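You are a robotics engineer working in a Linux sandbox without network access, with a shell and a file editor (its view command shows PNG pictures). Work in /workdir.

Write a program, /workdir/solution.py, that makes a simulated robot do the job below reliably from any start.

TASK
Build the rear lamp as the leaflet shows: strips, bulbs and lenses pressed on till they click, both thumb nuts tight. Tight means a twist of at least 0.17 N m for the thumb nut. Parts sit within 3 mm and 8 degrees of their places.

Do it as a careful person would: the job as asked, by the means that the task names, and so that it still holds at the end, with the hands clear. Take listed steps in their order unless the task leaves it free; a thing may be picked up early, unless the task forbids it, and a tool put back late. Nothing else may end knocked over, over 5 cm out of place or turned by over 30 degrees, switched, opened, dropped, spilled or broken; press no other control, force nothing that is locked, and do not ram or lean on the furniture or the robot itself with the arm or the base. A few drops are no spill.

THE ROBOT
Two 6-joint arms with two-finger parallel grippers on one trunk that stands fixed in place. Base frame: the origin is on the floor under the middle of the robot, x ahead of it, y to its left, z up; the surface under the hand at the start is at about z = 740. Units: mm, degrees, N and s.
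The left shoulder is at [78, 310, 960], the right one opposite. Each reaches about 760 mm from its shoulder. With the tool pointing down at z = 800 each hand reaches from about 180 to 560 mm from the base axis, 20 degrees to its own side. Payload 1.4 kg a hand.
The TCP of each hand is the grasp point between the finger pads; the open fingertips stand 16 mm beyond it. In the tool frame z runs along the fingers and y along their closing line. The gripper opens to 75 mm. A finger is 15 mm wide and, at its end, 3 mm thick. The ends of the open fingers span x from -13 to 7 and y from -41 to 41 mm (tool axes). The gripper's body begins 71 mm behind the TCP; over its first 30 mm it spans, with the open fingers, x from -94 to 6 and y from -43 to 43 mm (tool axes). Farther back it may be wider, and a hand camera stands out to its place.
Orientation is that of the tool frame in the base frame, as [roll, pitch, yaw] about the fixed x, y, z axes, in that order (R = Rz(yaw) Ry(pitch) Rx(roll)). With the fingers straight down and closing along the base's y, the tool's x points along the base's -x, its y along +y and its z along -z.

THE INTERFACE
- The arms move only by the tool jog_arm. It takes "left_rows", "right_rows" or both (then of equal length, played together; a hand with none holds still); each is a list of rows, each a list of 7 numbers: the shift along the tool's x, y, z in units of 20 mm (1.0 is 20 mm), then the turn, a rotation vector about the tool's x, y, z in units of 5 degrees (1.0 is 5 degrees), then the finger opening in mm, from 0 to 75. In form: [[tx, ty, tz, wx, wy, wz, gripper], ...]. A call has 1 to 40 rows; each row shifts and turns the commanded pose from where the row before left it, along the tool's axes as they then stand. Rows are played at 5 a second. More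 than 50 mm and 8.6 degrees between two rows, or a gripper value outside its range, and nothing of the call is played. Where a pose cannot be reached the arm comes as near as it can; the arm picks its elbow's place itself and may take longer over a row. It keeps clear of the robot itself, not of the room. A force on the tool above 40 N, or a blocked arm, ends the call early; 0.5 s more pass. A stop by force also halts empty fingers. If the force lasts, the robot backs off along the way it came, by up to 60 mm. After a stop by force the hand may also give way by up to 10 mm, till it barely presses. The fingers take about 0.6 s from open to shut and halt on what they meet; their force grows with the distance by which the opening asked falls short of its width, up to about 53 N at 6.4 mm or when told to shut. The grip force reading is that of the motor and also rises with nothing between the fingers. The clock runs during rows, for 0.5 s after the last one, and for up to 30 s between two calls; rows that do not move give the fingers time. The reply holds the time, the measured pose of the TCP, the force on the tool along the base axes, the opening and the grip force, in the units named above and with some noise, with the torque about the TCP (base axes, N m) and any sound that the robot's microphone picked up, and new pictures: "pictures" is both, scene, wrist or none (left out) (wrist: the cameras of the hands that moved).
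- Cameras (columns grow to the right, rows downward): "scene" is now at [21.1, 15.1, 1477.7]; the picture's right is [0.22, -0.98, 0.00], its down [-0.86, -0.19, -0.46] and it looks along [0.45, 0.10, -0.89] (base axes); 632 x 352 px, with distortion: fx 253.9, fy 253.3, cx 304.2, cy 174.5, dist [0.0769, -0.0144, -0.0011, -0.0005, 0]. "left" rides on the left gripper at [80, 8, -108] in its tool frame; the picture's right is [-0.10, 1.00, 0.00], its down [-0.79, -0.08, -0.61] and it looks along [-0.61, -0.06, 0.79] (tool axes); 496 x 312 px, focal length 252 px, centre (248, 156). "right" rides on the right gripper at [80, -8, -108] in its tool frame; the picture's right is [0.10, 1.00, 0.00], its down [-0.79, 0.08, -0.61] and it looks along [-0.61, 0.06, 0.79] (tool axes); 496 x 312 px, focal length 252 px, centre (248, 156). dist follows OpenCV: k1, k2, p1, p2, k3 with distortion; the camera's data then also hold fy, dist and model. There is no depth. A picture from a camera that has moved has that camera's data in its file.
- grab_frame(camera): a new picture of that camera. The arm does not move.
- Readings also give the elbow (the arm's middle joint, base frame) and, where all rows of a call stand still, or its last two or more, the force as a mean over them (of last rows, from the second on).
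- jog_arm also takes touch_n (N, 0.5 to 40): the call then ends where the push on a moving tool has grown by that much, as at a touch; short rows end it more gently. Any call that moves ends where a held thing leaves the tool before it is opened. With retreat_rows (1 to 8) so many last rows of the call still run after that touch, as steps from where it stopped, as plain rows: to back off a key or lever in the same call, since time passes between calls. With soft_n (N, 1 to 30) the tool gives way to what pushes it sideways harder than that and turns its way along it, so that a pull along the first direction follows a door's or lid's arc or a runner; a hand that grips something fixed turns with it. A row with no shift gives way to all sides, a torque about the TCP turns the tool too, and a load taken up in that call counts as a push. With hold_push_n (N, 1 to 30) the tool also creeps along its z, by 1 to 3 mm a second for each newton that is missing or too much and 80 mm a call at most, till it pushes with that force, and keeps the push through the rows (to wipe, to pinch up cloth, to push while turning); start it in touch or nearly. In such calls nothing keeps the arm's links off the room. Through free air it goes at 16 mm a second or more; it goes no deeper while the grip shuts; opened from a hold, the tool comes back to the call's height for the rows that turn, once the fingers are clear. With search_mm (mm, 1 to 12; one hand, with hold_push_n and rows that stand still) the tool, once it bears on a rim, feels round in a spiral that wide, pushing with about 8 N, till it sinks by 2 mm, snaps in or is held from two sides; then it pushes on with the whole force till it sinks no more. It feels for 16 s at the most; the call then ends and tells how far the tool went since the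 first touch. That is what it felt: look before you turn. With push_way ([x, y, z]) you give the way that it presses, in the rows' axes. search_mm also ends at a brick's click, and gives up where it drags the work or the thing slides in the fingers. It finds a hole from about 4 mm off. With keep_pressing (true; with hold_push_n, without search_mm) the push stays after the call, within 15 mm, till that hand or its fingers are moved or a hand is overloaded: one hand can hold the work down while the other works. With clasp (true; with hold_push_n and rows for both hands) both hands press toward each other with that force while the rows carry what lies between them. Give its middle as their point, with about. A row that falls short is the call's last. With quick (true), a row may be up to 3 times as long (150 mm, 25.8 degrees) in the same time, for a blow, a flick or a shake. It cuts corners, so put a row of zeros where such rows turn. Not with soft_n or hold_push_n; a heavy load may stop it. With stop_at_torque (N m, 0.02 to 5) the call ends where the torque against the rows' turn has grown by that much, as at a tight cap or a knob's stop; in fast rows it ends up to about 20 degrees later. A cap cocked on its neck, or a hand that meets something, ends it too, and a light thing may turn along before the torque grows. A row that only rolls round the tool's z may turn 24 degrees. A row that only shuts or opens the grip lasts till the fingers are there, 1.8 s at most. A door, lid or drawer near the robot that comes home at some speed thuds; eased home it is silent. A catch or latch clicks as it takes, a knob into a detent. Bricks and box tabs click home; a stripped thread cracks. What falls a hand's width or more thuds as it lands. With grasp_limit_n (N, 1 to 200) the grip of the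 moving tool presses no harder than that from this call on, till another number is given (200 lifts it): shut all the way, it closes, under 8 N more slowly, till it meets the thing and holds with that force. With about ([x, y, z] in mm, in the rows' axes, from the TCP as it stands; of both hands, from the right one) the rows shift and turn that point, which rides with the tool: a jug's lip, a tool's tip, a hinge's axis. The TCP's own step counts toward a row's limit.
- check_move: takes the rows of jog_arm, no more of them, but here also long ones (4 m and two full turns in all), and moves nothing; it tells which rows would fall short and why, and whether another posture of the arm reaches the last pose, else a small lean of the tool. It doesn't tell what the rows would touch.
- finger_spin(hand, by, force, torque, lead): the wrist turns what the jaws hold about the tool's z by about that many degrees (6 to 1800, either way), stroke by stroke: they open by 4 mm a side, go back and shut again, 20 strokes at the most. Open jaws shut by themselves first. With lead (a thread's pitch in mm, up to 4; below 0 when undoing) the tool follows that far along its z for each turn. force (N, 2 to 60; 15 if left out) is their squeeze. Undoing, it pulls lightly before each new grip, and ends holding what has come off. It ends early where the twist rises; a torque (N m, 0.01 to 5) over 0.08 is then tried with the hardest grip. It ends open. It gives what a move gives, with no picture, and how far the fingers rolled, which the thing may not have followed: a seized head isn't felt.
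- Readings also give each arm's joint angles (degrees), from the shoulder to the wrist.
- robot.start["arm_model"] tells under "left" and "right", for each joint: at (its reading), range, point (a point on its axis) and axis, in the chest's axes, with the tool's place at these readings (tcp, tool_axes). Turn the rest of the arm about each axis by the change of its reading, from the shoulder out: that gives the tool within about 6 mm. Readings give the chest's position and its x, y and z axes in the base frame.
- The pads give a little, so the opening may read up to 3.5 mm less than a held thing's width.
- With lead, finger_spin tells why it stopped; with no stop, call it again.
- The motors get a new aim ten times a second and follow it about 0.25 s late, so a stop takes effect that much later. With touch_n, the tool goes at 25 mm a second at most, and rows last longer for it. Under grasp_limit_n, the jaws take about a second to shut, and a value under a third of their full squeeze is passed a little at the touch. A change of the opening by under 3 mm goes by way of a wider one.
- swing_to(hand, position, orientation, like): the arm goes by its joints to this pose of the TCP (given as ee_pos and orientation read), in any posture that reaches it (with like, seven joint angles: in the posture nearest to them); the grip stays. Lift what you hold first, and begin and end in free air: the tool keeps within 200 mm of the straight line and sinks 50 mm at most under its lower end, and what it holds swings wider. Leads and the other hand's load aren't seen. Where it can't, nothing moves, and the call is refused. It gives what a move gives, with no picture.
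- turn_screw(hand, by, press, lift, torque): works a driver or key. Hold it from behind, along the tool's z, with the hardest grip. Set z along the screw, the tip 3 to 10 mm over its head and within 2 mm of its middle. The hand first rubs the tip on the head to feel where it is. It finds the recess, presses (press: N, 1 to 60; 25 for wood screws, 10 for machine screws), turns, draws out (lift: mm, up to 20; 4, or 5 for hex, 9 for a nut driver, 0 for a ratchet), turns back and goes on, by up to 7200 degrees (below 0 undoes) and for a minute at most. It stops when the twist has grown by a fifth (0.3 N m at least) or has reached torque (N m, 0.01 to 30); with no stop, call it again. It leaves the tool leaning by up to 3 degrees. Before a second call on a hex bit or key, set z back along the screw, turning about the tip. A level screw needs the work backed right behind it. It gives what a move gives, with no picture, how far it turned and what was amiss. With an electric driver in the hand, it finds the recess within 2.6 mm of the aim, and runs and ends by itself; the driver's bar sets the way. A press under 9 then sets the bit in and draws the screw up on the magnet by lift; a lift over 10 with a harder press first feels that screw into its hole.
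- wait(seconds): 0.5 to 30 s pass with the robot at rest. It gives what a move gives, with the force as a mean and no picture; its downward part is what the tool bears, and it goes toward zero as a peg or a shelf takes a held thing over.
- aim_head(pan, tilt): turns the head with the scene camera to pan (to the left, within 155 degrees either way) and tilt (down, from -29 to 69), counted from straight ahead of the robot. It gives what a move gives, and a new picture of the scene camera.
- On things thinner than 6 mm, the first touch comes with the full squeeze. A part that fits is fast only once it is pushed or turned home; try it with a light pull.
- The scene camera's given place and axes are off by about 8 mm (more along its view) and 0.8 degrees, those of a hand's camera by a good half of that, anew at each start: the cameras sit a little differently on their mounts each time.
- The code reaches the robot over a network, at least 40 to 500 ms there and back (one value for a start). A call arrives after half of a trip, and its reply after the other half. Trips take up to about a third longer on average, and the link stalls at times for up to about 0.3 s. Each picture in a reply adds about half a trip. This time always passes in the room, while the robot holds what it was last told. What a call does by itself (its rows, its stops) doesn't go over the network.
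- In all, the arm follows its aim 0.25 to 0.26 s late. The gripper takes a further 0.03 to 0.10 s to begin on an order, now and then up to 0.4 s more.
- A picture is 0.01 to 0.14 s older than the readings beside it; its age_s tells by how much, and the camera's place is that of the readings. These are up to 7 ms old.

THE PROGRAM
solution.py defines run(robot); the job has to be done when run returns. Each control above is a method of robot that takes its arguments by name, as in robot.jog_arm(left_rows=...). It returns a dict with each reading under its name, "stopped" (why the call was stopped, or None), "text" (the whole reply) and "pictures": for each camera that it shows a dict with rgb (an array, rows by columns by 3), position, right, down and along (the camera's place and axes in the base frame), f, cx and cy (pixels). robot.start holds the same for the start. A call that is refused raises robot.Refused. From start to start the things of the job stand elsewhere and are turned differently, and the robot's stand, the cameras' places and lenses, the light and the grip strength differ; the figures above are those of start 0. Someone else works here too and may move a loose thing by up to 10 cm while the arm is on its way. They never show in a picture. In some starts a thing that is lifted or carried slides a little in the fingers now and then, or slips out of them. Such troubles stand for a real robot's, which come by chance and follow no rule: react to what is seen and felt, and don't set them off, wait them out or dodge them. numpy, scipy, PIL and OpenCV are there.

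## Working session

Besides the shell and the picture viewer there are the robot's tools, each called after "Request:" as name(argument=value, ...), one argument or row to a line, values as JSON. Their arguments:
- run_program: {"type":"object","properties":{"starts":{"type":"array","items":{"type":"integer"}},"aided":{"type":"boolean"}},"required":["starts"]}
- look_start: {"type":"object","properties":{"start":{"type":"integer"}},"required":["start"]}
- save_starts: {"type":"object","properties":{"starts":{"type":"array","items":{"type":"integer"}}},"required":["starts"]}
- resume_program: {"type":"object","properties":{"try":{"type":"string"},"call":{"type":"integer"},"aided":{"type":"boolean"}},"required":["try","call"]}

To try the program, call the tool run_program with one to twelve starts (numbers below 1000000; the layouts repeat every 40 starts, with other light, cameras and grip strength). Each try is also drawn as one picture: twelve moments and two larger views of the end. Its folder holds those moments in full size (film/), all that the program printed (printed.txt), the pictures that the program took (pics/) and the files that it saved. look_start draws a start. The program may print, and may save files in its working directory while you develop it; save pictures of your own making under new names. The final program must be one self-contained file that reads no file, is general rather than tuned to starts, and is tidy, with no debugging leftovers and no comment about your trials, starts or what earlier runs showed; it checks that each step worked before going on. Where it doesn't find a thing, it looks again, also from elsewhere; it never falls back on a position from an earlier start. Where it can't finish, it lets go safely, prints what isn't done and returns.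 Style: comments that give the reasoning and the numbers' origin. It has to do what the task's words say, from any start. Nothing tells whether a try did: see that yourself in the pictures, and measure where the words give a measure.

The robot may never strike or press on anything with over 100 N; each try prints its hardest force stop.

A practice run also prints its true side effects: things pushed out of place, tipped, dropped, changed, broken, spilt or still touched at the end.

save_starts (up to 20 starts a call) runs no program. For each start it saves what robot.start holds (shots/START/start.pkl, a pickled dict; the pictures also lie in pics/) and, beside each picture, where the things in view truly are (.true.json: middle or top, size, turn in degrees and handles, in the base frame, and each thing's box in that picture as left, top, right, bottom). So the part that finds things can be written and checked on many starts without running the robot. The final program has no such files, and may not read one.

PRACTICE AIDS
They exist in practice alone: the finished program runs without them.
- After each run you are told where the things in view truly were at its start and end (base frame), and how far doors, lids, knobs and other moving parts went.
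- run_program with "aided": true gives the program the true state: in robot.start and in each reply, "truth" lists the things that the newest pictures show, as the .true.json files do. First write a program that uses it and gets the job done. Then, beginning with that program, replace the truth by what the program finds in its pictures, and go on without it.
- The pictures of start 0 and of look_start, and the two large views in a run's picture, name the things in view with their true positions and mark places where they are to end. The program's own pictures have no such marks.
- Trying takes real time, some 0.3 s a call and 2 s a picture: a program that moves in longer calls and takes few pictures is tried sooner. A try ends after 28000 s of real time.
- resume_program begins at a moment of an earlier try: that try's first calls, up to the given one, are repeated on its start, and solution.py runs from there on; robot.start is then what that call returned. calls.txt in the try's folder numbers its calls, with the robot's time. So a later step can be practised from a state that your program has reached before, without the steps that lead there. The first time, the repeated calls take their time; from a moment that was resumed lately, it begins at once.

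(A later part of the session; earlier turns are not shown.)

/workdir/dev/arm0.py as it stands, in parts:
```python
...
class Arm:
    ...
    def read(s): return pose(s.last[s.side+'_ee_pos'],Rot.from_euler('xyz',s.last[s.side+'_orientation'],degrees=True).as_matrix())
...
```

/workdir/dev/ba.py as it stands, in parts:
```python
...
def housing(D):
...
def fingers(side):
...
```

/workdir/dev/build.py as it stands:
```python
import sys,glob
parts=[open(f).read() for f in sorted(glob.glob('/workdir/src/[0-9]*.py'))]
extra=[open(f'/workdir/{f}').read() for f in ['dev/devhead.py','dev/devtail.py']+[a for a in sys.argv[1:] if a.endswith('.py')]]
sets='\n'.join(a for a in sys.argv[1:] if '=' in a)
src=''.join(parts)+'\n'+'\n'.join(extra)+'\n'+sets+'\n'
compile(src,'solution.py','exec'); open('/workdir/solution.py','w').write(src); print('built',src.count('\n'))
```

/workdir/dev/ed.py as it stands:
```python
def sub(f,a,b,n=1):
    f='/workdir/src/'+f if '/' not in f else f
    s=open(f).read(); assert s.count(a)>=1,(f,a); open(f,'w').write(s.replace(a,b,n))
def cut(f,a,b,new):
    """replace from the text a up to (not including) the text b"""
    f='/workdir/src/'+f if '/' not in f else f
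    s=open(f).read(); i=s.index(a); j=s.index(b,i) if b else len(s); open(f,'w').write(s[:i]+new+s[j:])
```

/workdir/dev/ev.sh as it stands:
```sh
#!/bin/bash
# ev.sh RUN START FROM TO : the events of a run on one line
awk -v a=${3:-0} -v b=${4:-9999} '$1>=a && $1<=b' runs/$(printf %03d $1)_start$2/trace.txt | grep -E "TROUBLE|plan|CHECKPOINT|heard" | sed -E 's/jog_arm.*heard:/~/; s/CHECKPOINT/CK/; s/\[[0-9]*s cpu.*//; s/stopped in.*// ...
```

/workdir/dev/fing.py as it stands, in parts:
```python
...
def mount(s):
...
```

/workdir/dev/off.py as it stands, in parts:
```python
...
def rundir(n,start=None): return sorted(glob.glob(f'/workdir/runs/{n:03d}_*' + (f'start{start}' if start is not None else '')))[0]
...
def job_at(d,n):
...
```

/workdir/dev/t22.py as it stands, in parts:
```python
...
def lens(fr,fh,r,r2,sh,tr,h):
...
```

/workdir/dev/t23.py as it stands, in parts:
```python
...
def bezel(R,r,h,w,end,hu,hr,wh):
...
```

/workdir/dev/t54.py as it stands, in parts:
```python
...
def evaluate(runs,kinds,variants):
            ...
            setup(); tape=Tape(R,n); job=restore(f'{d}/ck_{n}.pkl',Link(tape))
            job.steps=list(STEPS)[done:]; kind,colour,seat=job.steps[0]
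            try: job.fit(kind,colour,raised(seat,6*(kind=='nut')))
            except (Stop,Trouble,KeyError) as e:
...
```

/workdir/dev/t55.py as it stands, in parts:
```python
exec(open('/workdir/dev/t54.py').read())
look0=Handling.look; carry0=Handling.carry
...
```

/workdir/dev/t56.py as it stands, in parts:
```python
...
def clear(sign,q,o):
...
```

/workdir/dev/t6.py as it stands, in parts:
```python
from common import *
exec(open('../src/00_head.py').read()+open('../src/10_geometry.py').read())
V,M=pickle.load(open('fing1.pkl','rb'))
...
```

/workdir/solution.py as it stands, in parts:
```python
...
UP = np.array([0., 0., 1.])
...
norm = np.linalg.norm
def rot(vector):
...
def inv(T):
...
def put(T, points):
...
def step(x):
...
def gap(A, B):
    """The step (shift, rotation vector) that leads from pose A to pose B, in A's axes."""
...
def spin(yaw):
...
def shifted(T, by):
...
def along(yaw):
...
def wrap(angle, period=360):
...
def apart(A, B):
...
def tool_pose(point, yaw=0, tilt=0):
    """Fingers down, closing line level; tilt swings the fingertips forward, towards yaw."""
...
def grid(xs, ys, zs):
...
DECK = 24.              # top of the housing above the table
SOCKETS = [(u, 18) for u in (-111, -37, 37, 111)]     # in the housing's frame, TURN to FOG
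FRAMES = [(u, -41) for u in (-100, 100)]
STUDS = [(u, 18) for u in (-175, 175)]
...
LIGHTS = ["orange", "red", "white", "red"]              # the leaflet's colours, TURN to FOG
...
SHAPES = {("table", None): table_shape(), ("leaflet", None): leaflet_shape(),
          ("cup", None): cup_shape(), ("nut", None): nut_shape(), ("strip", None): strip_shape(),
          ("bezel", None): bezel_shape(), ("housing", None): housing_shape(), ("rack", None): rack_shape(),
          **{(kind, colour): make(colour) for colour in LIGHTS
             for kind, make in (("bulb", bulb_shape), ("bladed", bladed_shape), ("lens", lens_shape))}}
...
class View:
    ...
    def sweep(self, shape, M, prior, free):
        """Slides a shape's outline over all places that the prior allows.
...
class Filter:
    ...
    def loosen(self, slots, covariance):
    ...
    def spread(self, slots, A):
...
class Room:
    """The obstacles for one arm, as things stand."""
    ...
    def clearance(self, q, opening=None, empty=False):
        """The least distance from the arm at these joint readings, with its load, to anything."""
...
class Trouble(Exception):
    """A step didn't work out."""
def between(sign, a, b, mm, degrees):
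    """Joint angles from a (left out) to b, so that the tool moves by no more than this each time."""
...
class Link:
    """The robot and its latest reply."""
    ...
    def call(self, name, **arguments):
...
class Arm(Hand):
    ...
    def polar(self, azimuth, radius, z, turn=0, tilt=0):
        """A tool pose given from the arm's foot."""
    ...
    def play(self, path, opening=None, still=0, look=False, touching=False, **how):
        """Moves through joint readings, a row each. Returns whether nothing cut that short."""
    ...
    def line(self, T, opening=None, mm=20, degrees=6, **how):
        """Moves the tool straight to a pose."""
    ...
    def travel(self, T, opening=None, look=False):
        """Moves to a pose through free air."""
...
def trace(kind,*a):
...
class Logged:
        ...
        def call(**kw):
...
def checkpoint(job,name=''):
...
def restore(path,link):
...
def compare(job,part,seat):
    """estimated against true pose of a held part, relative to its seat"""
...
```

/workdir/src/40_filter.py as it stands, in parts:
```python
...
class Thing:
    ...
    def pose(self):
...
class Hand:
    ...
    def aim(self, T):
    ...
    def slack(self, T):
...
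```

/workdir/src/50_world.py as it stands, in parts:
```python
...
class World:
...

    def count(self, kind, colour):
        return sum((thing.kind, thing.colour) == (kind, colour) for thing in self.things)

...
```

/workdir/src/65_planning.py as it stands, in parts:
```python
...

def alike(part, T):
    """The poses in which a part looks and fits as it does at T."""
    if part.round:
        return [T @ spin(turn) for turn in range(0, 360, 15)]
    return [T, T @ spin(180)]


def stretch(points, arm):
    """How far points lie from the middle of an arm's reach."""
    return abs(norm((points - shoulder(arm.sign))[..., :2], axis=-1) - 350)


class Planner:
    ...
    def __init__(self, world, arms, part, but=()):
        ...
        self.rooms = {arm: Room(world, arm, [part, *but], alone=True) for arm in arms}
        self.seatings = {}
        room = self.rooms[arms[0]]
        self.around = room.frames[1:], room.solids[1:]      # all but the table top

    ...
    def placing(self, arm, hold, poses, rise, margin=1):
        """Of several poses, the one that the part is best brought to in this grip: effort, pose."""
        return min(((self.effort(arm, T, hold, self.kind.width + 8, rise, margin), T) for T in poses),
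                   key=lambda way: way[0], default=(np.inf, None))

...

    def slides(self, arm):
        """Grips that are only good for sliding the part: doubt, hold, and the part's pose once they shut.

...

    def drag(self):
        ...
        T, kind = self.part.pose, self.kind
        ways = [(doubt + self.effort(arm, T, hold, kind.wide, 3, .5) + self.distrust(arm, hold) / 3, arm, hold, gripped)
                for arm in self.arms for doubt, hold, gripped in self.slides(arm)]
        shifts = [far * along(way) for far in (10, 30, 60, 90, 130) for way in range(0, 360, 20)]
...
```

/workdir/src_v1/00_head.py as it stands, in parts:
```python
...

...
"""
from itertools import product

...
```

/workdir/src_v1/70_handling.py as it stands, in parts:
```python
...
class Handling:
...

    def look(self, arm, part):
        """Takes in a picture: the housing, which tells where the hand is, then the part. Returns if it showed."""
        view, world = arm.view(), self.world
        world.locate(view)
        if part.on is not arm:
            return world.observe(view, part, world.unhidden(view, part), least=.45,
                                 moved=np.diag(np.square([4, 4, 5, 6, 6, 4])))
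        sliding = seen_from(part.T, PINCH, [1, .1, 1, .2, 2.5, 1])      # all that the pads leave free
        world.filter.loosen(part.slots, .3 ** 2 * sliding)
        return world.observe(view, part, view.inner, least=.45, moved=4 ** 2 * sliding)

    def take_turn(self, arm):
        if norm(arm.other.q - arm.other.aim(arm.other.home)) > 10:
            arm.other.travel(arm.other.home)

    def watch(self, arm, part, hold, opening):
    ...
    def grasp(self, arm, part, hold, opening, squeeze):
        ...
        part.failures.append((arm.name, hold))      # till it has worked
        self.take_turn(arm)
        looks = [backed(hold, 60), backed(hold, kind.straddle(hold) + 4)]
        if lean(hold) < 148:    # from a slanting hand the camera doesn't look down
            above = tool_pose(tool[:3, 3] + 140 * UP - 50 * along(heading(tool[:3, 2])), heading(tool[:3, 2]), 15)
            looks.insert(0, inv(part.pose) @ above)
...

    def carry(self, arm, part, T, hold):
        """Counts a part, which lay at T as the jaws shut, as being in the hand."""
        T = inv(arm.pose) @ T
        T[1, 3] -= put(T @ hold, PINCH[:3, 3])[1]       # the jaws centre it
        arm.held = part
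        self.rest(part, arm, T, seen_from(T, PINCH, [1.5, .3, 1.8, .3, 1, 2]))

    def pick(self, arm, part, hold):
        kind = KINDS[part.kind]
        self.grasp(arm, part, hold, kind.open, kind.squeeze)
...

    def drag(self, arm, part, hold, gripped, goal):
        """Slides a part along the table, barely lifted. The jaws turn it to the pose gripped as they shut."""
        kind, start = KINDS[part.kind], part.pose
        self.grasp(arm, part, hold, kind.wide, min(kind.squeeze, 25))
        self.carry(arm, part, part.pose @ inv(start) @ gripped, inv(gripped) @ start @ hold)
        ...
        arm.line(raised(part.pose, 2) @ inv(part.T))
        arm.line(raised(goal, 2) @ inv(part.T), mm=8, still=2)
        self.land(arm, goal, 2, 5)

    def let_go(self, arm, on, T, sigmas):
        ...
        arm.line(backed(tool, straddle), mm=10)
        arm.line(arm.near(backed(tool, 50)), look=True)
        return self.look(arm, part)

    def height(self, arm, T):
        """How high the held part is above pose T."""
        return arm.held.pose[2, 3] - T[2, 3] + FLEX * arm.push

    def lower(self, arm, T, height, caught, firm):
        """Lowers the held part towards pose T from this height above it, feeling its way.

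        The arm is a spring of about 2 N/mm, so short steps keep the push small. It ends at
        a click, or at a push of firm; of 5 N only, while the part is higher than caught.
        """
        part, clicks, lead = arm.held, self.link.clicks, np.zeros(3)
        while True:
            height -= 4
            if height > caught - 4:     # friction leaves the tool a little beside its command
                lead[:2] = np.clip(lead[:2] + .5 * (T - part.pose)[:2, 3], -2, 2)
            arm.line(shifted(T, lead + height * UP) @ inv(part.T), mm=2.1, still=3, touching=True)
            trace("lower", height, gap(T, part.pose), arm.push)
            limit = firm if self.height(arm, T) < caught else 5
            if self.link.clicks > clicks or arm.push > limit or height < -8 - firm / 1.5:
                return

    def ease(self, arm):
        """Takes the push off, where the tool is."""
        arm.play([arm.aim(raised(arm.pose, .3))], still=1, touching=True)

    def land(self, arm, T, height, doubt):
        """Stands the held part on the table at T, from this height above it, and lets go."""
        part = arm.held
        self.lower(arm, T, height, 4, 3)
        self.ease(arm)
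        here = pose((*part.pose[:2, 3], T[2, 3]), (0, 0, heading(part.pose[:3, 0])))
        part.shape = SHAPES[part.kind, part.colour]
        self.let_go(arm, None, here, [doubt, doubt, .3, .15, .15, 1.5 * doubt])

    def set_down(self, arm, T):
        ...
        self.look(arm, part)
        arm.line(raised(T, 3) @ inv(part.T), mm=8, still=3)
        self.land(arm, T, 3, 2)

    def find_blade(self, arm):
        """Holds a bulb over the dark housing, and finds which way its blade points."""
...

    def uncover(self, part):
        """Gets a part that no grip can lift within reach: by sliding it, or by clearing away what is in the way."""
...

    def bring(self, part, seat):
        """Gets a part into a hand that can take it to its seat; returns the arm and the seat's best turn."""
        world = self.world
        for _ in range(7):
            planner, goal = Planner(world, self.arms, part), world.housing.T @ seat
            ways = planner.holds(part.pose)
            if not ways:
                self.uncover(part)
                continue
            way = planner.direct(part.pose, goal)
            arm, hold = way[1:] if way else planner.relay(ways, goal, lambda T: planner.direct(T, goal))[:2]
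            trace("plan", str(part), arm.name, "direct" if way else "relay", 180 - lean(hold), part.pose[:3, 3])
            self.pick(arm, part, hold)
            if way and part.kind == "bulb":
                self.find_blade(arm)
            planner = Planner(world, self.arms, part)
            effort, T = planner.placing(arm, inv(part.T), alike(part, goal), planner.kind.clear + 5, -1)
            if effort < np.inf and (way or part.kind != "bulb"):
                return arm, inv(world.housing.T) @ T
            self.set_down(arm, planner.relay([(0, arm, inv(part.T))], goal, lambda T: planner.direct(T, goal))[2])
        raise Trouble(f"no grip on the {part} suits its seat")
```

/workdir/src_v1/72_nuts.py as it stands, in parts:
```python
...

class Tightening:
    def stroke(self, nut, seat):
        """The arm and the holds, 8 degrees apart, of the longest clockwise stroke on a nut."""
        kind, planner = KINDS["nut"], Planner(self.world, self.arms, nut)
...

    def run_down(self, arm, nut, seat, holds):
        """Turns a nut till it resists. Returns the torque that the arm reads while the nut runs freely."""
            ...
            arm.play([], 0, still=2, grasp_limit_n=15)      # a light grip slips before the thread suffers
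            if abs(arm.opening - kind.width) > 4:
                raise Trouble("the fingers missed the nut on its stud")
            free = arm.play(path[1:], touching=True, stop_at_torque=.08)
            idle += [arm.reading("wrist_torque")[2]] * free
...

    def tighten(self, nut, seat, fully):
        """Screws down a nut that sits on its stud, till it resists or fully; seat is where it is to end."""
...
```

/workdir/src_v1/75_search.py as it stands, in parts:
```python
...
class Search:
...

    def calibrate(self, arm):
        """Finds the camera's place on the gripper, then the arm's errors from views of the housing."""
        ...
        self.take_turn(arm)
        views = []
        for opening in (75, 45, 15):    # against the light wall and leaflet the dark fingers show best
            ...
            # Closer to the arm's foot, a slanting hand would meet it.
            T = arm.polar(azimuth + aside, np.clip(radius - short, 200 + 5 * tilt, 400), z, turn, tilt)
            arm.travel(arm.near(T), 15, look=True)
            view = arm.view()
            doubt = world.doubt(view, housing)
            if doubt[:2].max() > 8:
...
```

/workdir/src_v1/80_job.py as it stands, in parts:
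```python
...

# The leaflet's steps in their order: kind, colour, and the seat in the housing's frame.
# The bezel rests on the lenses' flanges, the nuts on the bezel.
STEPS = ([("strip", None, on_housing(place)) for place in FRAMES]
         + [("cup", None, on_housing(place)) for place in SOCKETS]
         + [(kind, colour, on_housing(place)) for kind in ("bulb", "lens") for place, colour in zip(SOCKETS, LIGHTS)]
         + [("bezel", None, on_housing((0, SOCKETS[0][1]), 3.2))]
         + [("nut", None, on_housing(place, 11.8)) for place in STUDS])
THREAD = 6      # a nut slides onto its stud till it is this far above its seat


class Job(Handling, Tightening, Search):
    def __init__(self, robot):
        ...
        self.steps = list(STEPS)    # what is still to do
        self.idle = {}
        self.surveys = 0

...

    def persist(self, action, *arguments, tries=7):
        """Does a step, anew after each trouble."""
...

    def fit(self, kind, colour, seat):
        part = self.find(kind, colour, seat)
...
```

```bash
cd /workdir; W=900 dev/ev.sh 33 123; ls runs/033_start123/*.pkl; cat > dev/t61.py <<'E'
exec(open('/workdir/dev/off.py').read())
d=rundir(33,123); n=max(int(f.split('_')[-1][:-4]) for f in glob.glob(d+'/ck_*.pkl'))
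job=job_at(d,n); w=job.world
print(w.housing.T[:3,3],heading(w.housing.T[:3,0]),[(str(t),t.pose[:2,3].round(),round(heading(t.pose[:3,0]))) for t in w.things if t.kind=='strip'])
part=[t for t in w.loose() if t.kind=='strip'][0]; goal=w.housing.T@STEPS[1][2]
print(goal[:3,3])
p=Planner(w,job.arms,part)
for a in job.arms: print(a.name,[(round(180-lean(h)),round(p.seating(a,h,goal),1)) for h in p.grips()])
print([(round(e,1),a.name,round(180-lean(h)),round(p.seating(a,h,goal),1)) for e,a,h in p.holds(part.pose)])
for poses,_ in zip(p.spots(goal),range(12)): print(poses[0][:2,3] if poses else None,len(poses),sum(bool(p.direct(T,goal)) for T in poses[:12]),[sum(p.effort(a,T,h,32,20)<np.inf for T in poses) for e,a,h in p.holds(part.pose)[:4]])
E
OMP_NUM_THREADS=1 python dev/t61.py
```

```text
 34 CK begun ; 34 plan strip right relay 0 [ 555 -173]; 47 plan strip left direct 47 [264 1]; 57 CK strip over ; 64 CK strip over ; 67 ~ snap ; 72 CK strip on ; 72 TROUBLE no place found to set the strip down; 74 TROUBLE no place found to set the strip down; 74 TROUBLE no place found to set the strip down; 74 TROUBLE no place found to set the strip down; 74 TROUBLE no place found to set the strip down; 74 TROUBLE no place found to set the strip down; 74 TROUBLE no place found to set the strip down;
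runs/033_start123/ck_34.pkl
runs/033_start123/ck_57.pkl
runs/033_start123/ck_64.pkl
runs/033_start123/ck_72.pkl
runs/033_start123/log.pkl
[529.19 196.71 740.01] 91.27356083855902 [('strip', array([296., 451.]), 72), ('strip', array([572.,  98.]), -89)]
[567.93 297.61 764.01]
left [(0, inf), (0, inf), (10, inf), (10, inf), (20, inf), (20, inf), (30, inf), (30, inf), (40, inf), (40, inf), (47, inf), (47, inf)]
right [(0, inf), (0, inf), (10, inf), (10, inf), (20, inf), (20, inf), (30, inf), (30, inf), (40, inf), (40, inf), (47, inf), (47, inf)]
[(0.8, 'left', 0, inf), (1.4, 'left', 10, inf), (1.9, 'left', 20, inf), (2.5, 'left', 30, inf), (3.1, 'left', 40, inf), (3.6, 'left', 47, inf)]
None 0 0 [0, 0, 0, 0]
[315. 550.] 24 0 [17, 15, 15, 13]
[315. 525.] 24 0 [16, 16, 15, 14]
[265. 575.] 2 0 [1, 1, 1, 1]
[290. 550.] 14 0 [9, 9, 9, 8]
[290. 575.] 14 0 [9, 9, 9, 8]
[340. 525.] 16 0 [8, 8, 8, 8]
[265. 600.] 2 0 [1, 1, 1, 1]
[315. 500.] 24 0 [16, 16, 14, 14]
None 0 0 [0, 0, 0, 0]
[290. 525.] 14 0 [10, 9, 9, 8]
[340. 550.] 24 0 [16, 15, 15, 14]
```

```bash
cd /workdir; cat >> dev/t61.py <<'E'
a=job.arms[0]; print(a.error.round(1),w.leaflet.T[:3,3])
for h in p.grips()[:12]:
    tool=goal@h; out=[]
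    for T in [tool, backed(tool, p.kind.straddle(h)), raised(tool, 9.5),a.near(backed(tool,50))]:
        q=a.aim(T); r=p.rooms[a]; b=a.balls(q,32,True); D=depth(b[:,:3],r.frames,r.solids)-b[:,3]; i,j=np.unravel_index(D.argmin(),D.shape)
        out.append((round(a.slack(T),1),round(D.min(),1),i,j))
    print(round(180-lean(h)),q.round(),out)
E
OMP_NUM_THREADS=1 python dev/t61.py | tail -14
```

```text
[340. 550.] 24 0 [16, 15, 15, 14]
[ 0.5  0.3 -0.7 -4.4  1.5  2.5 -2.2 -3.8 -1.9 -0.3 -0.3 -1.1  0.  -0.1 -0.  -0.   0.1  0.1  0.5  0.3  0.2] [660.79 168.83 740.02]
0 [-5. 68. 32. 84. 88. 84.] [(-9.4, 3.4, 10, 62), (-9.4, 13.2, 10, 62), (-9.4, 12.7, 10, 62), (3.7, 50.0, 8, 14)]
0 [  5.  70.  28.  86.  88. -86.] [(-9.4, 3.1, 10, 11), (-9.4, 12.8, 10, 11), (-9.4, 12.3, 10, 11), (1.7, 49.7, 8, 61)]
10 [-1. 68. 31. 86. 98. 88.] [(-9.4, 3.4, 10, 60), (-9.4, 12.1, 10, 60), (-9.4, 12.7, 10, 60), (2.5, 51.7, 8, 14)]
10 [  0.  68.  31.  85.  78. -91.] [(-9.4, 3.4, 10, 9), (-9.4, 12.0, 10, 9), (-9.4, 12.6, 10, 9), (3.1, 48.9, 8, 61)]
20 [  4.  65.  36.  85. 108.  93.] [(-9.4, 3.0, 10, 60), (-9.4, 10.5, 10, 60), (-9.4, 12.3, 10, 60), (3.4, 50.4, 8, 12)]
20 [ -4.  69.  29.  87.  68. -95.] [(-9.4, 3.3, 10, 9), (-9.4, 10.9, 10, 9), (-9.4, 12.6, 10, 9), (1.2, 47.2, 8, 61)]
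30 [  8.  66.  37.  87. 118.  99.] [(-9.4, 2.4, 10, 61), (-9.4, 8.8, 10, 61), (-9.4, 11.6, 10, 61), (1.2, 46.8, 10, 61)]
30 [  -9.   68.   34.   86.   58. -100.] [(-9.4, 2.9, 10, 10), (-9.4, 9.4, 10, 10), (-9.4, 12.2, 10, 10), (1.5, 42.7, 8, 61)]
40 [ 12.  64.  45.  87. 127. 105.] [(-9.4, 1.7, 10, 60), (-9.4, 7.2, 10, 60), (-9.4, 10.8, 10, 60), (1.2, 43.6, 7, 9)]
40 [ -13.   66.   42.   86.   49. -107.] [(-9.4, 2.4, 10, 9), (-9.4, 7.9, 10, 9), (-9.4, 11.6, 10, 9), (2.0, 37.3, 8, 61)]
47 [ 15.  61.  54.  86. 132. 112.] [(-10.0, 1.5, 10, 61), (-10.3, 5.6, 8, 10), (-10.2, 6.6, 8, 10), (1.8, 39.5, 7, 60)]
47 [ -16.   65.   47.   87.   43. -113.] [(-9.4, 2.1, 10, 10), (-9.4, 7.0, 10, 10), (-9.4, 11.2, 10, 10), (1.4, 35.0, 8, 60)]
```

```bash
cd /workdir; cat > /tmp/e2.py <<'E'
import sys; sys.path.insert(0,'/workdir/dev')
from ed import sub,cut
cut('65_planning.py','def alike(','def stretch','''def alike(part, T):
    """The poses in which a part fits a seat at T. A flat one may lean a little: that lengthens the arm's reach."""
    if part.round:
        return [T @ spin(turn) for turn in range(0, 360, 15)]
    angles = [0] if part.kind == "bulb" else [0, -2.5, 2.5, -5, 5]
    return [T @ spin(turn) @ pose(turn=(angle, 0, 0)) for turn in (0, 180) for angle in angles]


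''')
sub('65_planning.py','''        return min(((self.effort(arm, T, hold, self.kind.width + 8, rise, margin), T) for T in poses),
                   key=lambda way: way[0], default=(np.inf, None))''','''        return min(((self.effort(arm, T, hold, self.kind.width + 8, rise, margin) + lean(T) / 2, T) for T in poses),
                   key=lambda way: way[0])''')
sub('65_planning.py','''    def slides(self, arm):''','''    def first_grip(self, ways, seat):
        """The arm and the grip, out of ways, to pick the part up with, and whether they lead straight to its seat."""
        way = self.direct(self.part.pose, seat)
        if not way:
            try:
                return *self.relay(ways, seat, lambda T: self.direct(T, seat))[:2], False
            except Trouble:
                way = self.direct(self.part.pose, seat, np.inf)
        if not way:
            return *self.relay(ways, seat, lambda T: self.direct(T, seat, np.inf))[:2], False
        return *way[1:], True

    def regripping(self, arm, seat):
        """Where an arm is to set the part down for a better grip."""
        ways = [(0, arm, inv(self.part.T))]
        for suits in (lambda T: self.direct(T, seat), lambda T: self.direct(T, seat, np.inf)):
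            with suppress(Trouble):
                return self.relay(ways, seat, suits)[2]
        return self.relay(ways, seat, self.holds)[2]

    def slides(self, arm):''')
sub('00_head.py','from itertools','from contextlib import suppress\nfrom itertools')
sub('65_planning.py','''        ways = [(doubt + self.effort(arm, T, hold, kind.wide, 3, .5) + self.distrust(arm, hold) / 3, arm, hold, gripped)
''','''        ways = [(doubt + self.effort(arm, T, hold, self.wide, 3, .5) + self.distrust(arm, hold) / 3, arm, hold, gripped)
''')
sub('65_planning.py','''        self.seatings = {}
''','''        self.seatings = {}
        self.wide = 75 if part.kind == "strip" else self.kind.open      # the opening for a grip that slides it
''')
H='70_handling.py'
cut(H,'    def look(self','    def take_turn','''    def look(self, arm, part):
        """Takes in a picture: the lamp, which tells where the hand is, then the part. Returns if it showed."""
        view, world = arm.view(), self.world
        world.locate(view)
        for thing in world.mounted("bezel", "lens"):
            if thing is not part:
                world.observe(view, thing, world.unhidden(view, thing), least=.7)
        if part.on is not arm:
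            return world.observe(view, part, world.unhidden(view, part), least=.45,
                                 moved=None if part.on else np.diag(np.square([4, 4, 1, 1, 1, 4])))
        sliding = seen_from(part.T, PINCH, [1, .1, 1, .2, 2.5, 1])      # all that the pads leave free
        world.filter.loosen(part.slots, .12 ** 2 * sliding)
        return world.observe(view, part, view.inner, least=.45, moved=4 ** 2 * sliding)

''')
sub('50_world.py','''    def count(self, kind, colour):''','''    def mounted(self, *kinds):
        return [thing for thing in self.things if thing.on is self.housing and thing.kind in kinds]

    def count(self, kind, colour):''')
cut(H,'    def carry(self','    def pick(','''    def carry(self, arm, part, T, hold):
        """Counts a part, which lay at T as the jaws shut, as being in the hand."""
        upright = inv(arm.pose) @ pose((T @ hold @ PINCH)[:3, 3], (0, 0, heading(arm.pose[:3, 1]) - 90))
        T = inv(arm.pose) @ T
        T[1, 3] -= put(T @ hold, PINCH[:3, 3])[1]       # the jaws centre it
        arm.held, part.misses = part, []
        self.rest(part, arm, T, seen_from(T, upright, [1.5, .3, .6, .3, 1, 1.2]))

''')
sub(H,'''        kind, start = KINDS[part.kind], part.pose
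        self.grasp(arm, part, hold, kind.wide, min(kind.squeeze, 25))''','''        start = part.pose
        self.grasp(arm, part, hold, Planner(self.world, [arm], part).wide, 25)''')
cut(H,'''        arm.line(arm.near(backed(tool, 50)), look=True)
        return self.look''','    def land(','''        arm.line(arm.near(backed(tool, 50)), look=True)
        if on and part.kind == "cup":       # it mirrors the housing, and can't be made out on it
            return self.world.locate(arm.view())
        return self.look(arm, part)

    def height(self, arm, T):
        """How high the held part is above pose T."""
        return arm.held.pose[2, 3] - T[2, 3] + FLEX * arm.push

    def lower(self, arm, T, height, clear, caught, firm):
        """Lowers the held part towards pose T from this height above it, feeling its way.

        The arm is a spring of about 2 N/mm, so short steps keep the push small. It ends at
        a click, or at a push of firm; at a light touch, while the part is higher than caught.
        """
        part, before, lead, friction = arm.held, self.link.caught, np.zeros(3), None
        while height > -8 - firm / 1.5:
            height -= 3
            arm.line(shifted(T, lead + height * UP) @ inv(part.T), mm=1.6, still=3, touching=True)
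            trace("lower", height, gap(T, part.pose), arm.push)
            friction = np.clip(arm.push, 0, 4) if friction is None else friction
            if self.link.caught > before or arm.push - friction > (firm if self.height(arm, T) < caught else 4):
                return
            if height > clear:      # friction also leaves the tool a little beside its command
                lead[:2] = np.clip(lead[:2] + .8 * (T - part.pose)[:2, 3], -2, 2)

    def ease(self, arm):
        """Takes the push off, where the tool is."""
        arm.play([arm.aim(raised(arm.pose, .3))], still=1, touching=True)

''')
sub(H,'self.lower(arm, T, height, 4, 3)','self.lower(arm, T, height, 3, 4, 2.5)')
sub(H,'''        part.shape = SHAPES[part.kind, part.colour]
        self.let_go(arm, None''','''        self.let_go(arm, None''')
sub(H,'''        arm.line(raised(T, 3) @ inv(part.T), mm=8, still=3)
        self.land(arm, T, 3, 2)''','''        arm.line(raised(T, 7) @ inv(part.T), mm=8)
        self.land(arm, T, 7, 2)''')
sub(H,'''        arm.line(raised(goal, 2) @ inv(part.T), mm=8, still=2)
        self.land(arm, goal, 2, 5)''','''        arm.line(raised(goal, 2) @ inv(part.T), mm=8)
        arm.line(raised(goal, 5) @ inv(part.T))
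        self.land(arm, goal, 5, 5)''')
cut(H,'    def find_blade(','    def uncover(','''    def blade_views(self, arm):
        """Tool poses from which the camera sees a held bulb's blade against the bare, dark deck."""
        deck = put(self.world.housing.T, (0, FRAMES[0][1] + 7, DECK))
        blade = put(arm.held.T, (0, 0, 5))
        ray = (blade - arm.mount[:3, 3]) / norm(blade - arm.mount[:3, 3])
        room, views = Room(self.world, arm, alone=True), []
        for behind, yaw, tilt in grid((30, 45, 65), range(0, 360, 30), (0, 15, 30)):
            T = tool_pose((0, 0, 0), yaw, tilt)
            T = shifted(T, deck - put(T, blade + behind * ray))
            if arm.slack(T) > 4 and room.clearance(arm.aim(T)) > 8:
                views.append((behind / 30 + abs(arm.aim(T)[5]) / 60 + tilt / 30, yaw, T))
        views.sort(key=lambda view: view[0])
        return list({yaw: next(T for _, other, T in views if other == yaw) for _, yaw, _ in views}.values())

    def find_blade(self, arm):
        """Finds which way the blade of the held bulb points. Returns whether that worked."""
        world, bulb = self.world, arm.held
        shape = SHAPES["bladed", bulb.colour]
        for T in self.blade_views(arm)[:3]:
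            arm.travel(T, look=True)
            self.look(arm, bulb)
            view = arm.view()
            world.filter.loosen(bulb.slots, np.diag([.1, .1, .1, .3, .3, 25]))
            M, slots, A = world.link(view, bulb)
            fits = {}
            for turn in range(-90, 90, 10):
                R = np.kron(np.eye(2), rot((0, 0, turn)))
                N, prior = M @ spin(turn), R.T @ world.filter.spread(slots, A) @ R
                fits[turn] = view.fit(shape, N, prior, view.inner, least=3,
                                      start=view.sweep(shape, N, prior, view.inner)[0])
            shares = [fit[2] for fit in fits.values()]
            turn = max(fits, key=lambda turn: fits[turn][2])
            trace("blade", turn, np.array(shares), fits[turn][0])
            if max(shares) > max(np.median(shares) + .1, .5):
                turn += fits[turn][0][5]
                bulb.T, bulb.round, bulb.shape = bulb.T @ spin(turn), False, shape
                world.filter.turn(bulb.slots, spin(turn))
                world.observe(view, bulb, view.inner)
                bulb.shape = SHAPES["bulb", bulb.colour]
                return True
        return False

    def next_try(self, arm, T):
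        """Where near pose T the held part most likely goes in, given where it hasn't.

        Pictures leave its place in doubt by about 2 mm along the camera's view and 1.2 mm
        otherwise; the chamfers make up for a good 1 mm.
        """
        part = arm.held
        turn = KINDS[part.kind].turn
        axes = pose(T[:3, 3], (0, 0, heading(arm.pose[:3, 1]) - 90))
        offsets = grid(np.arange(-16, 17), np.arange(-10, 11), np.arange(-12, 13) if turn else [0]) * .4
        odds = -.5 * ((offsets / (2, 1.2, 1.2)) ** 2).sum(1)
        for weight, tool in part.misses:
            P = self.world.housing.T @ tool @ part.T
            miss = [*put(inv(axes), P[:3, 3])[:2], turn and wrap(heading(P[:3, 0]) - heading(T[:3, 0]), 180) / turn]
            odds -= weight * np.exp(-.5 * ((offsets - miss) ** 2).sum(1))
        x, y, twist = offsets[odds.argmax()]
        trace("try", x, y, twist * turn)
        return shifted(T, axes[:3, :3] @ (x, y, 0)) @ spin(twist * turn)

    def regrip(self, arm, higher):
        part, T = arm.held, arm.held.pose
        self.ease(arm)
        arm.play([], KINDS[part.kind].width + 6, still=2, touching=True)
        arm.line(raised(arm.pose, higher), touching=True)
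        arm.play([], 0, still=2, touching=True)
        part.T = inv(arm.pose) @ T

    def press(self, arm, T):
        """Lowers the held part into a seat at T. Returns whether it went down, and whether it is fast there."""
        part, before = arm.held, self.link.caught
        kind = KINDS[part.kind]
        self.lower(arm, T, kind.clear + 7, kind.clear, kind.caught, kind.firm)
        tips = put(inv(T) @ arm.pose, (0, 0, 16))[2] + FLEX * arm.push
        if part.kind == "strip" and self.link.caught <= before and self.height(arm, T) < kind.caught and tips < 6.5:
            self.regrip(arm, 3.5)       # the fingertips may stand on the frame
            self.lower(arm, T, part.pose[2, 3] - T[2, 3] + 3, np.inf, np.inf, kind.firm)
        clicked = self.link.caught > before and self.height(arm, T) < kind.caught + 3
        down = self.height(arm, T) < kind.caught and apart(part.pose, T) < 5
        return down or clicked, clicked if kind.clicks else down

    def insert(self, arm, seat):
        """Tries the held part in its seat, given in the housing's frame, and lets go of it if it is fast.

        Sliding it round in search of the way in would drag the housing along, so it is lifted
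        between tries. Returns whether it went all the way down.
        """
        part, housing = arm.held, self.world.housing
        kind = KINDS[part.kind]
        part.misses = [(weight * .4, tool) for weight, tool in part.misses]     # a new look is worth more
        arm.travel(arm.near(raised(housing.T @ seat, max(kind.clear, 20) + 22) @ inv(part.T)), look=True)
        self.look(arm, part)
        arm.line(raised(housing.T @ seat, kind.clear + 8) @ inv(part.T), mm=10, look=True)
        self.look(arm, part)
        compare(self, part, seat)
        for _ in range(5):
            T = self.next_try(arm, housing.T @ seat)
            arm.line(raised(T, kind.clear + 7) @ inv(part.T))
            down, fast = self.press(arm, T)
            trace("pressed", down, fast, self.height(arm, T))
            height = self.height(arm, T)
            part.misses += [(3, inv(housing.T) @ arm.pose)] * (not down)
            self.ease(arm)
            # Pushing may shift the housing, and the part in the fingers.
            self.world.filter.loosen(housing.slots, np.diag(np.square([.4, .4, 0, 0, 0, .12])))
            if fast:
                self.let_go(arm, housing, pose(seat[:3, 3], (0, 0, heading(seat[:3, 0]))), [.5, .5, .3, .3, .3, .3])
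                trace("seated", gap(seat, part.T))
                return True
            self.world.filter.loosen(part.slots, seen_from(part.T, PINCH, [.4, .05, .4, .1, 1.2, .5]))
            arm.line(raised(arm.pose, kind.clear + 7 - height), mm=4, touching=True)
            if down:
                return True
        return False

    def poke(self, part):
        """Presses on a mounted part with the shut fingertips, till a click or 12 N."""
        planner, top = Planner(self.world, self.arms, part), (0, 0, KINDS[part.kind].top)
        holds = [(backed(tool_pose(top, turn, tilt), 16), tilt) for turn in range(0, 360, 30) for tilt in (0, 10, 20)]
        effort, arm, hold = min(((planner.effort(arm, part.pose, hold, 0, 25) + tilt / 10, arm, hold)
                                 for hold, tilt in holds for arm in self.arms), key=lambda way: way[0])
        if effort == np.inf:
            return
        self.take_turn(arm)
        arm.travel(raised(part.pose @ hold, 25), 0, look=True)
        self.look(arm, part)
        T, before = part.pose @ hold, self.link.caught
        arm.line(raised(T, 2), mm=8, still=3)
        for height in range(0, -16, -2):
            arm.line(raised(T, height), mm=1.1, still=3, touching=True)
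            if self.link.caught > before or arm.push > 12:
                break
        trace("poked", str(part), self.link.caught - before, arm.push)
        arm.line(raised(T, 25), mm=5, touching=True)

''')
cut(H,'    def bring(',None,'''    def bring(self, part, seat):
        """Gets a part into a hand that can take it to its seat; returns the arm and the seat's best turn."""
        world = self.world
        for _ in range(8):
            goal, direct = world.housing.T @ seat, True
            if not part.on:
                planner = Planner(world, self.arms, part)
                ways = planner.holds(part.pose)
                if not ways:
                    self.uncover(part)
                    continue
                arm, hold, direct = planner.first_grip(ways, goal)
                trace("plan", str(part), arm.name, "direct" if direct else "relay", 180 - lean(hold), part.pose[:3, 3])
                self.pick(arm, part, hold)
            arm = part.on
            if direct and part.kind == "bulb" and not self.find_blade(arm):
                raise Trouble("the bulb's blade can't be made out")
            planner, goal = Planner(world, self.arms, part), world.housing.T @ seat
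            effort, T = planner.placing(arm, inv(part.T), alike(part, goal), planner.kind.clear + 5, -1)
            if direct and effort < np.inf:
                return arm, inv(world.housing.T) @ T
            self.set_down(arm, planner.regripping(arm, goal))
        raise Trouble(f"no grip on the {part} suits its seat")
''')
# ---- nuts
N='72_nuts.py'
sub(N,'''    def run_down(self, arm, nut, seat, holds):''','''    def run_down(self, arm, nut, seat, holds):''')
sub(N,'''            if abs(arm.opening - kind.width) > 4:
                raise Trouble("the fingers missed the nut on its stud")''','''            if abs(arm.opening - kind.width) > 4:
                self.world.lose(nut)
                raise Trouble("the nut isn't on its stud")''')
cut(N,'    def tighten(',None,'''    def tighten(self, nut, fully):
        """Screws down a nut that sits on its stud, till it resists or fully."""
        kind, housing = KINDS["nut"], self.world.housing
        seat = min(NUT_SEATS, key=lambda seat: apart(seat, nut.T))
        arm, holds = self.stroke(nut, seat)
        trace("stroke", arm.name, len(holds), 180 - lean(holds[0]))
        self.take_turn(arm)
        for _ in range(4):
            arm.travel(arm.near(backed(housing.T @ seat @ holds[0], 40)), kind.width + 8, look=True)
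            self.look(arm, nut)
            arm.line(housing.T @ seat @ holds[0], mm=8, still=2)
            if nut not in self.idle:
                self.idle[nut] = self.run_down(arm, nut, seat, holds)
                trace("run down", self.idle[nut])
            tight = not fully or self.pull_up(arm, seat, holds, self.idle[nut])
            arm.line(arm.near(backed(arm.pose, 45)), mm=10, look=True)
            # The twist may have turned the housing a little.
            self.world.filter.loosen(housing.slots, np.diag(np.square([2, 3, 0, 0, 0, 1])))
            self.rest(nut, housing, seat, np.diag(np.square([.5, .5, 2, .3, .3, 1])))
            self.look(arm, nut)
            trace("nut", tight, gap(seat, nut.T))
            if tight:
                return
        raise Trouble("the nut doesn't get tight")
''')
sub(N,'''

class Tightening:''','''NUT_SEATS = [pose((*place, DECK + 11.8)) for place in STUDS]    # on the bezel, which rests on the lenses' flanges
THREAD = 6      # a nut slides onto its stud till it is this far above its seat


class Tightening:''')
# ---- search
S='75_search.py'
cut(S,'    def calibrate(','        views = []','''    def glance(self, arm, T):
        """A picture from a tool pose; None if the arm can't get there."""
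        self.take_turn(arm)
        if Room(self.world, arm).clearance(arm.aim(T), 15) > 8:
            with suppress(Trouble):
                arm.travel(T, 15, look=True)
                return arm.view()
        return None

    def calibrate(self, arm):
        """Finds the camera's place on the gripper, then the arm's errors from views of the housing."""
        world, housing = self.world, self.world.housing
        self.take_turn(arm)
''')
sub(S,'''            T = arm.polar(azimuth + aside, np.clip(radius - short, 200 + 5 * tilt, 400), z, turn, tilt)
            arm.travel(arm.near(T), 15, look=True)
            view = arm.view()
''','''            T = arm.near(arm.polar(azimuth + aside, np.clip(radius - short, 200 + 5 * tilt, 400), z, turn, tilt))
            view = self.glance(arm, T) or self.glance(arm, arm.near(raised(shifted(T, 40 * along(azimuth)), 50)))
            if not view:
                continue
''')
sub(S,'''            self.take_turn(arm)
            arm.travel(poses[best], 15, look=True)
            self.world.scan(arm.view(), thorough=True)
''','''            view = self.glance(arm, poses[best])
            if view:
                self.world.scan(view, thorough=True)
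''')
J='80_job.py'
cut(J,'# The leaflet\'s steps','class Job','''# The leaflet's steps in their order: kind, colour, and the seat in the housing's frame.
STEPS = ([("strip", None, on_housing(place)) for place in FRAMES]
         + [("cup", None, on_housing(place)) for place in SOCKETS]
         + [(kind, colour, on_housing(place)) for kind in ("bulb", "lens") for place, colour in zip(SOCKETS, LIGHTS)]
         + [("bezel", None, on_housing((0, SOCKETS[0][1]), 3.2))]
         + [("nut", None, raised(seat, THREAD)) for seat in NUT_SEATS])


''')
sub(J,'''        self.idle = {}
''','''        self.idle = {}              # for each nut that is run down: the torque read while it ran freely
        self.tight = set()
''')
cut(J,'    def fit(',None,'''    def mount(self, part):
        """Puts a part into the seat of the next step."""
        for _ in range(3):
            down = self.insert(*self.bring(part, self.steps[0][2]))
            if part.on is self.world.housing:
                return
            # The two red lenses look alike, but each clicks in one of the two seats only.
            if down and part.kind == "lens":
                twin = max(i for i, step in enumerate(self.steps) if step[:2] == self.steps[0][:2])
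                self.steps[0], self.steps[twin] = self.steps[twin], self.steps[0]
        part.failures.append((part.on.name, inv(part.T)))
        raise Trouble(f"the {part} doesn't go in")

    def do_step(self):
        kind, colour, seat = self.steps[0]
        there = [thing for thing in self.world.mounted(kind) if apart(thing.T, seat) < 20]
        part = there[0] if there else self.find(kind, colour, seat)
        if not there:
            self.mount(part)
        if kind == "nut":
            self.tighten(part, fully=False)
        self.steps.pop(0)
        checkpoint(self, f"{part} on")

    def popped(self):
        """How many parts have been heard to pop out of their catches, and not to click in again."""
        return len(self.world.mounted("strip", "bulb", "lens")) - self.link.caught

    def secure(self):
        """Presses parts home again if any has popped out, as lenses do when the bezel is drawn down."""
        lenses = self.world.mounted("lens")
        bare = [part for part in self.world.mounted("strip", "bulb") if all(apart(part.T, lens.T) > 20 for lens in lenses)]
        for part in 2 * lenses + bare + lenses:
            if self.popped() <= 0:
                self.link.call("wait", seconds=1)
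            if self.popped() <= 0:
                return
            self.poke(part)

    def build(self):
        if not self.world.housing:
            for arm in self.arms:
                arm.play(between(arm.sign, arm.q, arm.aim(arm.home), 45, 8))
            self.overview()
            self.persist(self.take_stock)
            trace('things', [(str(t), t.belief, t.T[:3, 3].round().tolist()) for t in self.world.loose()], self.missing())
            checkpoint(self, "begun")
        while self.steps:
            popped = self.popped()
            self.persist(self.do_step)
            if self.popped() > max(popped, 0):
                self.persist(self.secure)
        # The nuts are pulled up by turns, so that neither slackens as the other seats the bezel.
        first, second = self.world.mounted("nut")
        for nut in (first, second, first):
            self.persist(self.tighten, nut, True)
            self.tight.add(nut)
        checkpoint(self, "tight")
        self.persist(self.secure)

    def withdraw(self):
        self.free_hands()
        for arm in self.arms:
            arm.travel(arm.home)

    def undone(self):
        left = [f"{colour} {kind}" if colour else kind for kind, colour, _ in self.steps]
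        return left + ["a nut isn't tight"] * (2 - len(self.tight)) + ["a part has popped out"] * self.popped()


def run(robot):
    job = getjob(robot)
    try:
        job.build()
    except Trouble as trouble:
        print(f"Giving up: {trouble}.")
    try:
        job.persist(job.withdraw, tries=3)
    except Trouble:
        print("The hands couldn't be drawn clear.")
    print(f"Not done: {', '.join(job.undone())}." if job.undone() else "The lamp is built.")
''')
sub(J,'def persist(self, action, *arguments, tries=7):','def persist(self, action, *arguments, tries=6):')
E
python /tmp/e2.py; cat > exp/base.py <<'E'
def getjob(robot):
    robot=Logged(robot)
    if 'RESUME' in globals():
        job=restore(RESUME,Link(robot)); upgrade(job)
    else: job=Job(robot)
    if 'ONLY' in globals(): job.steps=[STEPS[i] for i in ONLY]
    return job
def upgrade(job):
    on=[t for t in job.world.things if t.on is job.world.housing]
    job.link.caught=sum(KINDS[t.kind].clicks for t in on)
    if not hasattr(job,'tight'):
        job.tight=set(); job.steps=list(STEPS)[len(on):]
        for t in job.world.things: t.misses=[]; t.shape=SHAPES[t.kind,t.colour]
SEATS=STEPS
E
python dev/build.py exp/base.py; python -m pyflakes solution.py 2>/dev/null | head
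```

```text
built 2368
```

```bash
cd /workdir; python - <<'E'
import sys; sys.path.insert(0,'/workdir/dev')
from ed import sub,cut
sub('70_handling.py','self.link.caught <= before and self.height(arm, T) < kind.caught and tips < 6.5:','self.link.caught <= before and tips < 7.5:')
sub('/workdir/dev/t54.py','''            job.steps=list(STEPS)[done:]; kind,colour,seat=job.steps[0]
            try: job.fit(kind,colour,raised(seat,6*(kind=='nut')))''','''            upgrade(job); kind=job.steps[0][0]
            try: job.do_step()''')
E
python dev/build.py exp/base.py; cat > dev/t62.py <<'E'
exec(open('/workdir/dev/t54.py').read())
d0=Planner.direct
Planner.direct=lambda s,T,seat,worse=1.7: d0(s,T,seat,worse)
out=evaluate([33],sys.argv[1:],{'new':lambda:0})
for k,v in out.items(): print(k,[(round(t),r[0].round(1).tolist(),w) for t,r,w in v if norm(r[0][:2])>1.6 or abs(r[0][2])>1.8 or k=='nut'])
E
(OMP_NUM_THREADS=1 python dev/t62.py cup nut bezel > /tmp/a.txt 2>&1 &) ; OMP_NUM_THREADS=1 python dev/t62.py strip lens bulb; sleep 20; cat /tmp/a.txt
```

```text
built 2368
strip 0 6 new      mean [-0.29  0.34  0.09] rms [0.52 0.66 1.1 ] max 1.2
strip 15 1 new      mean [-1.39  0.91 -0.74] rms [1.39 0.91 0.74] max 1.7
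bulb 15 21 new      mean [ 0.19 -0.18  0.37] rms [0.83 0.69 0.71] max 2.4
lens 0 12 new      mean [ 0.01 -0.5   0.49] rms [0.49 0.69 1.06] max 1.3
lens 15 4 new      mean [-0.04 -0.17  0.41] rms [0.86 0.48 0.74] max 1.2
strip [(20, [-1.4, 0.9, -0.7], '130:35'), (1, [-0.7, -0.4, -1.9], '139:68')]
bulb [(29, [1.3, -1.0, 1.2], '130:174'), (30, [-1.4, 1.9, -0.1], '156:179')]
lens [(10, [-0.2, -0.9, 2.1], '127:390')]
cup 0 12 new      mean [-0.3   0.45 -0.5 ] rms [0.96 0.7  1.52] max 2.3
cup 15 10 new      mean [ 0.9  -0.04  0.28] rms [1.86 0.71 1.11] max 4.2
bezel 0 2 new      mean [ 0.78 -0.8   0.18] rms [0.82 1.04 0.57] max 1.8
nut 0 1 new      mean [ 0.1  -0.92 -2.07] rms [0.1  0.92 2.07] max 0.9
nut 15 1 new      mean [ 0.41 -0.64 -0.66] rms [0.41 0.64 0.66] max 0.8
cup [(21, [1.7, -0.5, 0.4], '124:143'), (20, [2.4, -0.0, 1.3], '127:74'), (1, [-2.1, 0.8, -1.7], '130:66'), (0, [1.5, 0.1, 3.4], '130:83'), (0, [-0.6, 1.4, -2.0], '130:100'), (31, [3.8, -1.7, 2.7], '130:118'), (39, [2.5, 0.3, 1.2], '145:142'), (30, [-1.7, 0.5, -0.4], '156:144')]
bezel [(0, [1.0, -1.5, 0.7], '127:408')]
nut [(40, [0.4, -0.6, -0.7], '127:432'), (2, [0.1, -0.9, -2.1], '130:320')]
```

```bash
cd /workdir; python dev/build.py exp/base.py; sed -n '/def press/,/def insert/p' src/70_handling.py; ps aux | grep python | head
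```

```text
built 2368
    def press(self, arm, T):
        """Lowers the held part into a seat at T. Returns whether it went down, and whether it is fast there."""
        part, before = arm.held, self.link.caught
        kind = KINDS[part.kind]
        self.lower(arm, T, kind.clear + 7, kind.clear, kind.caught, kind.firm)
        tips = put(inv(T) @ arm.pose, (0, 0, 16))[2] + FLEX * arm.push
        if part.kind == "strip" and self.link.caught <= before and tips < 7.5:
            self.regrip(arm, 3.5)       # the fingertips may stand on the frame
            self.lower(arm, T, part.pose[2, 3] - T[2, 3] + 3, np.inf, np.inf, kind.firm)
        clicked = self.link.caught > before and self.height(arm, T) < kind.caught + 3
        down = self.height(arm, T) < kind.caught and apart(part.pose, T) < 5
        return down or clicked, clicked if kind.clicks else down

    def insert(self, arm, seat):
agent    10718  0.0  0.0   4320  2648 ?        S    10:27   0:00 grep python
```

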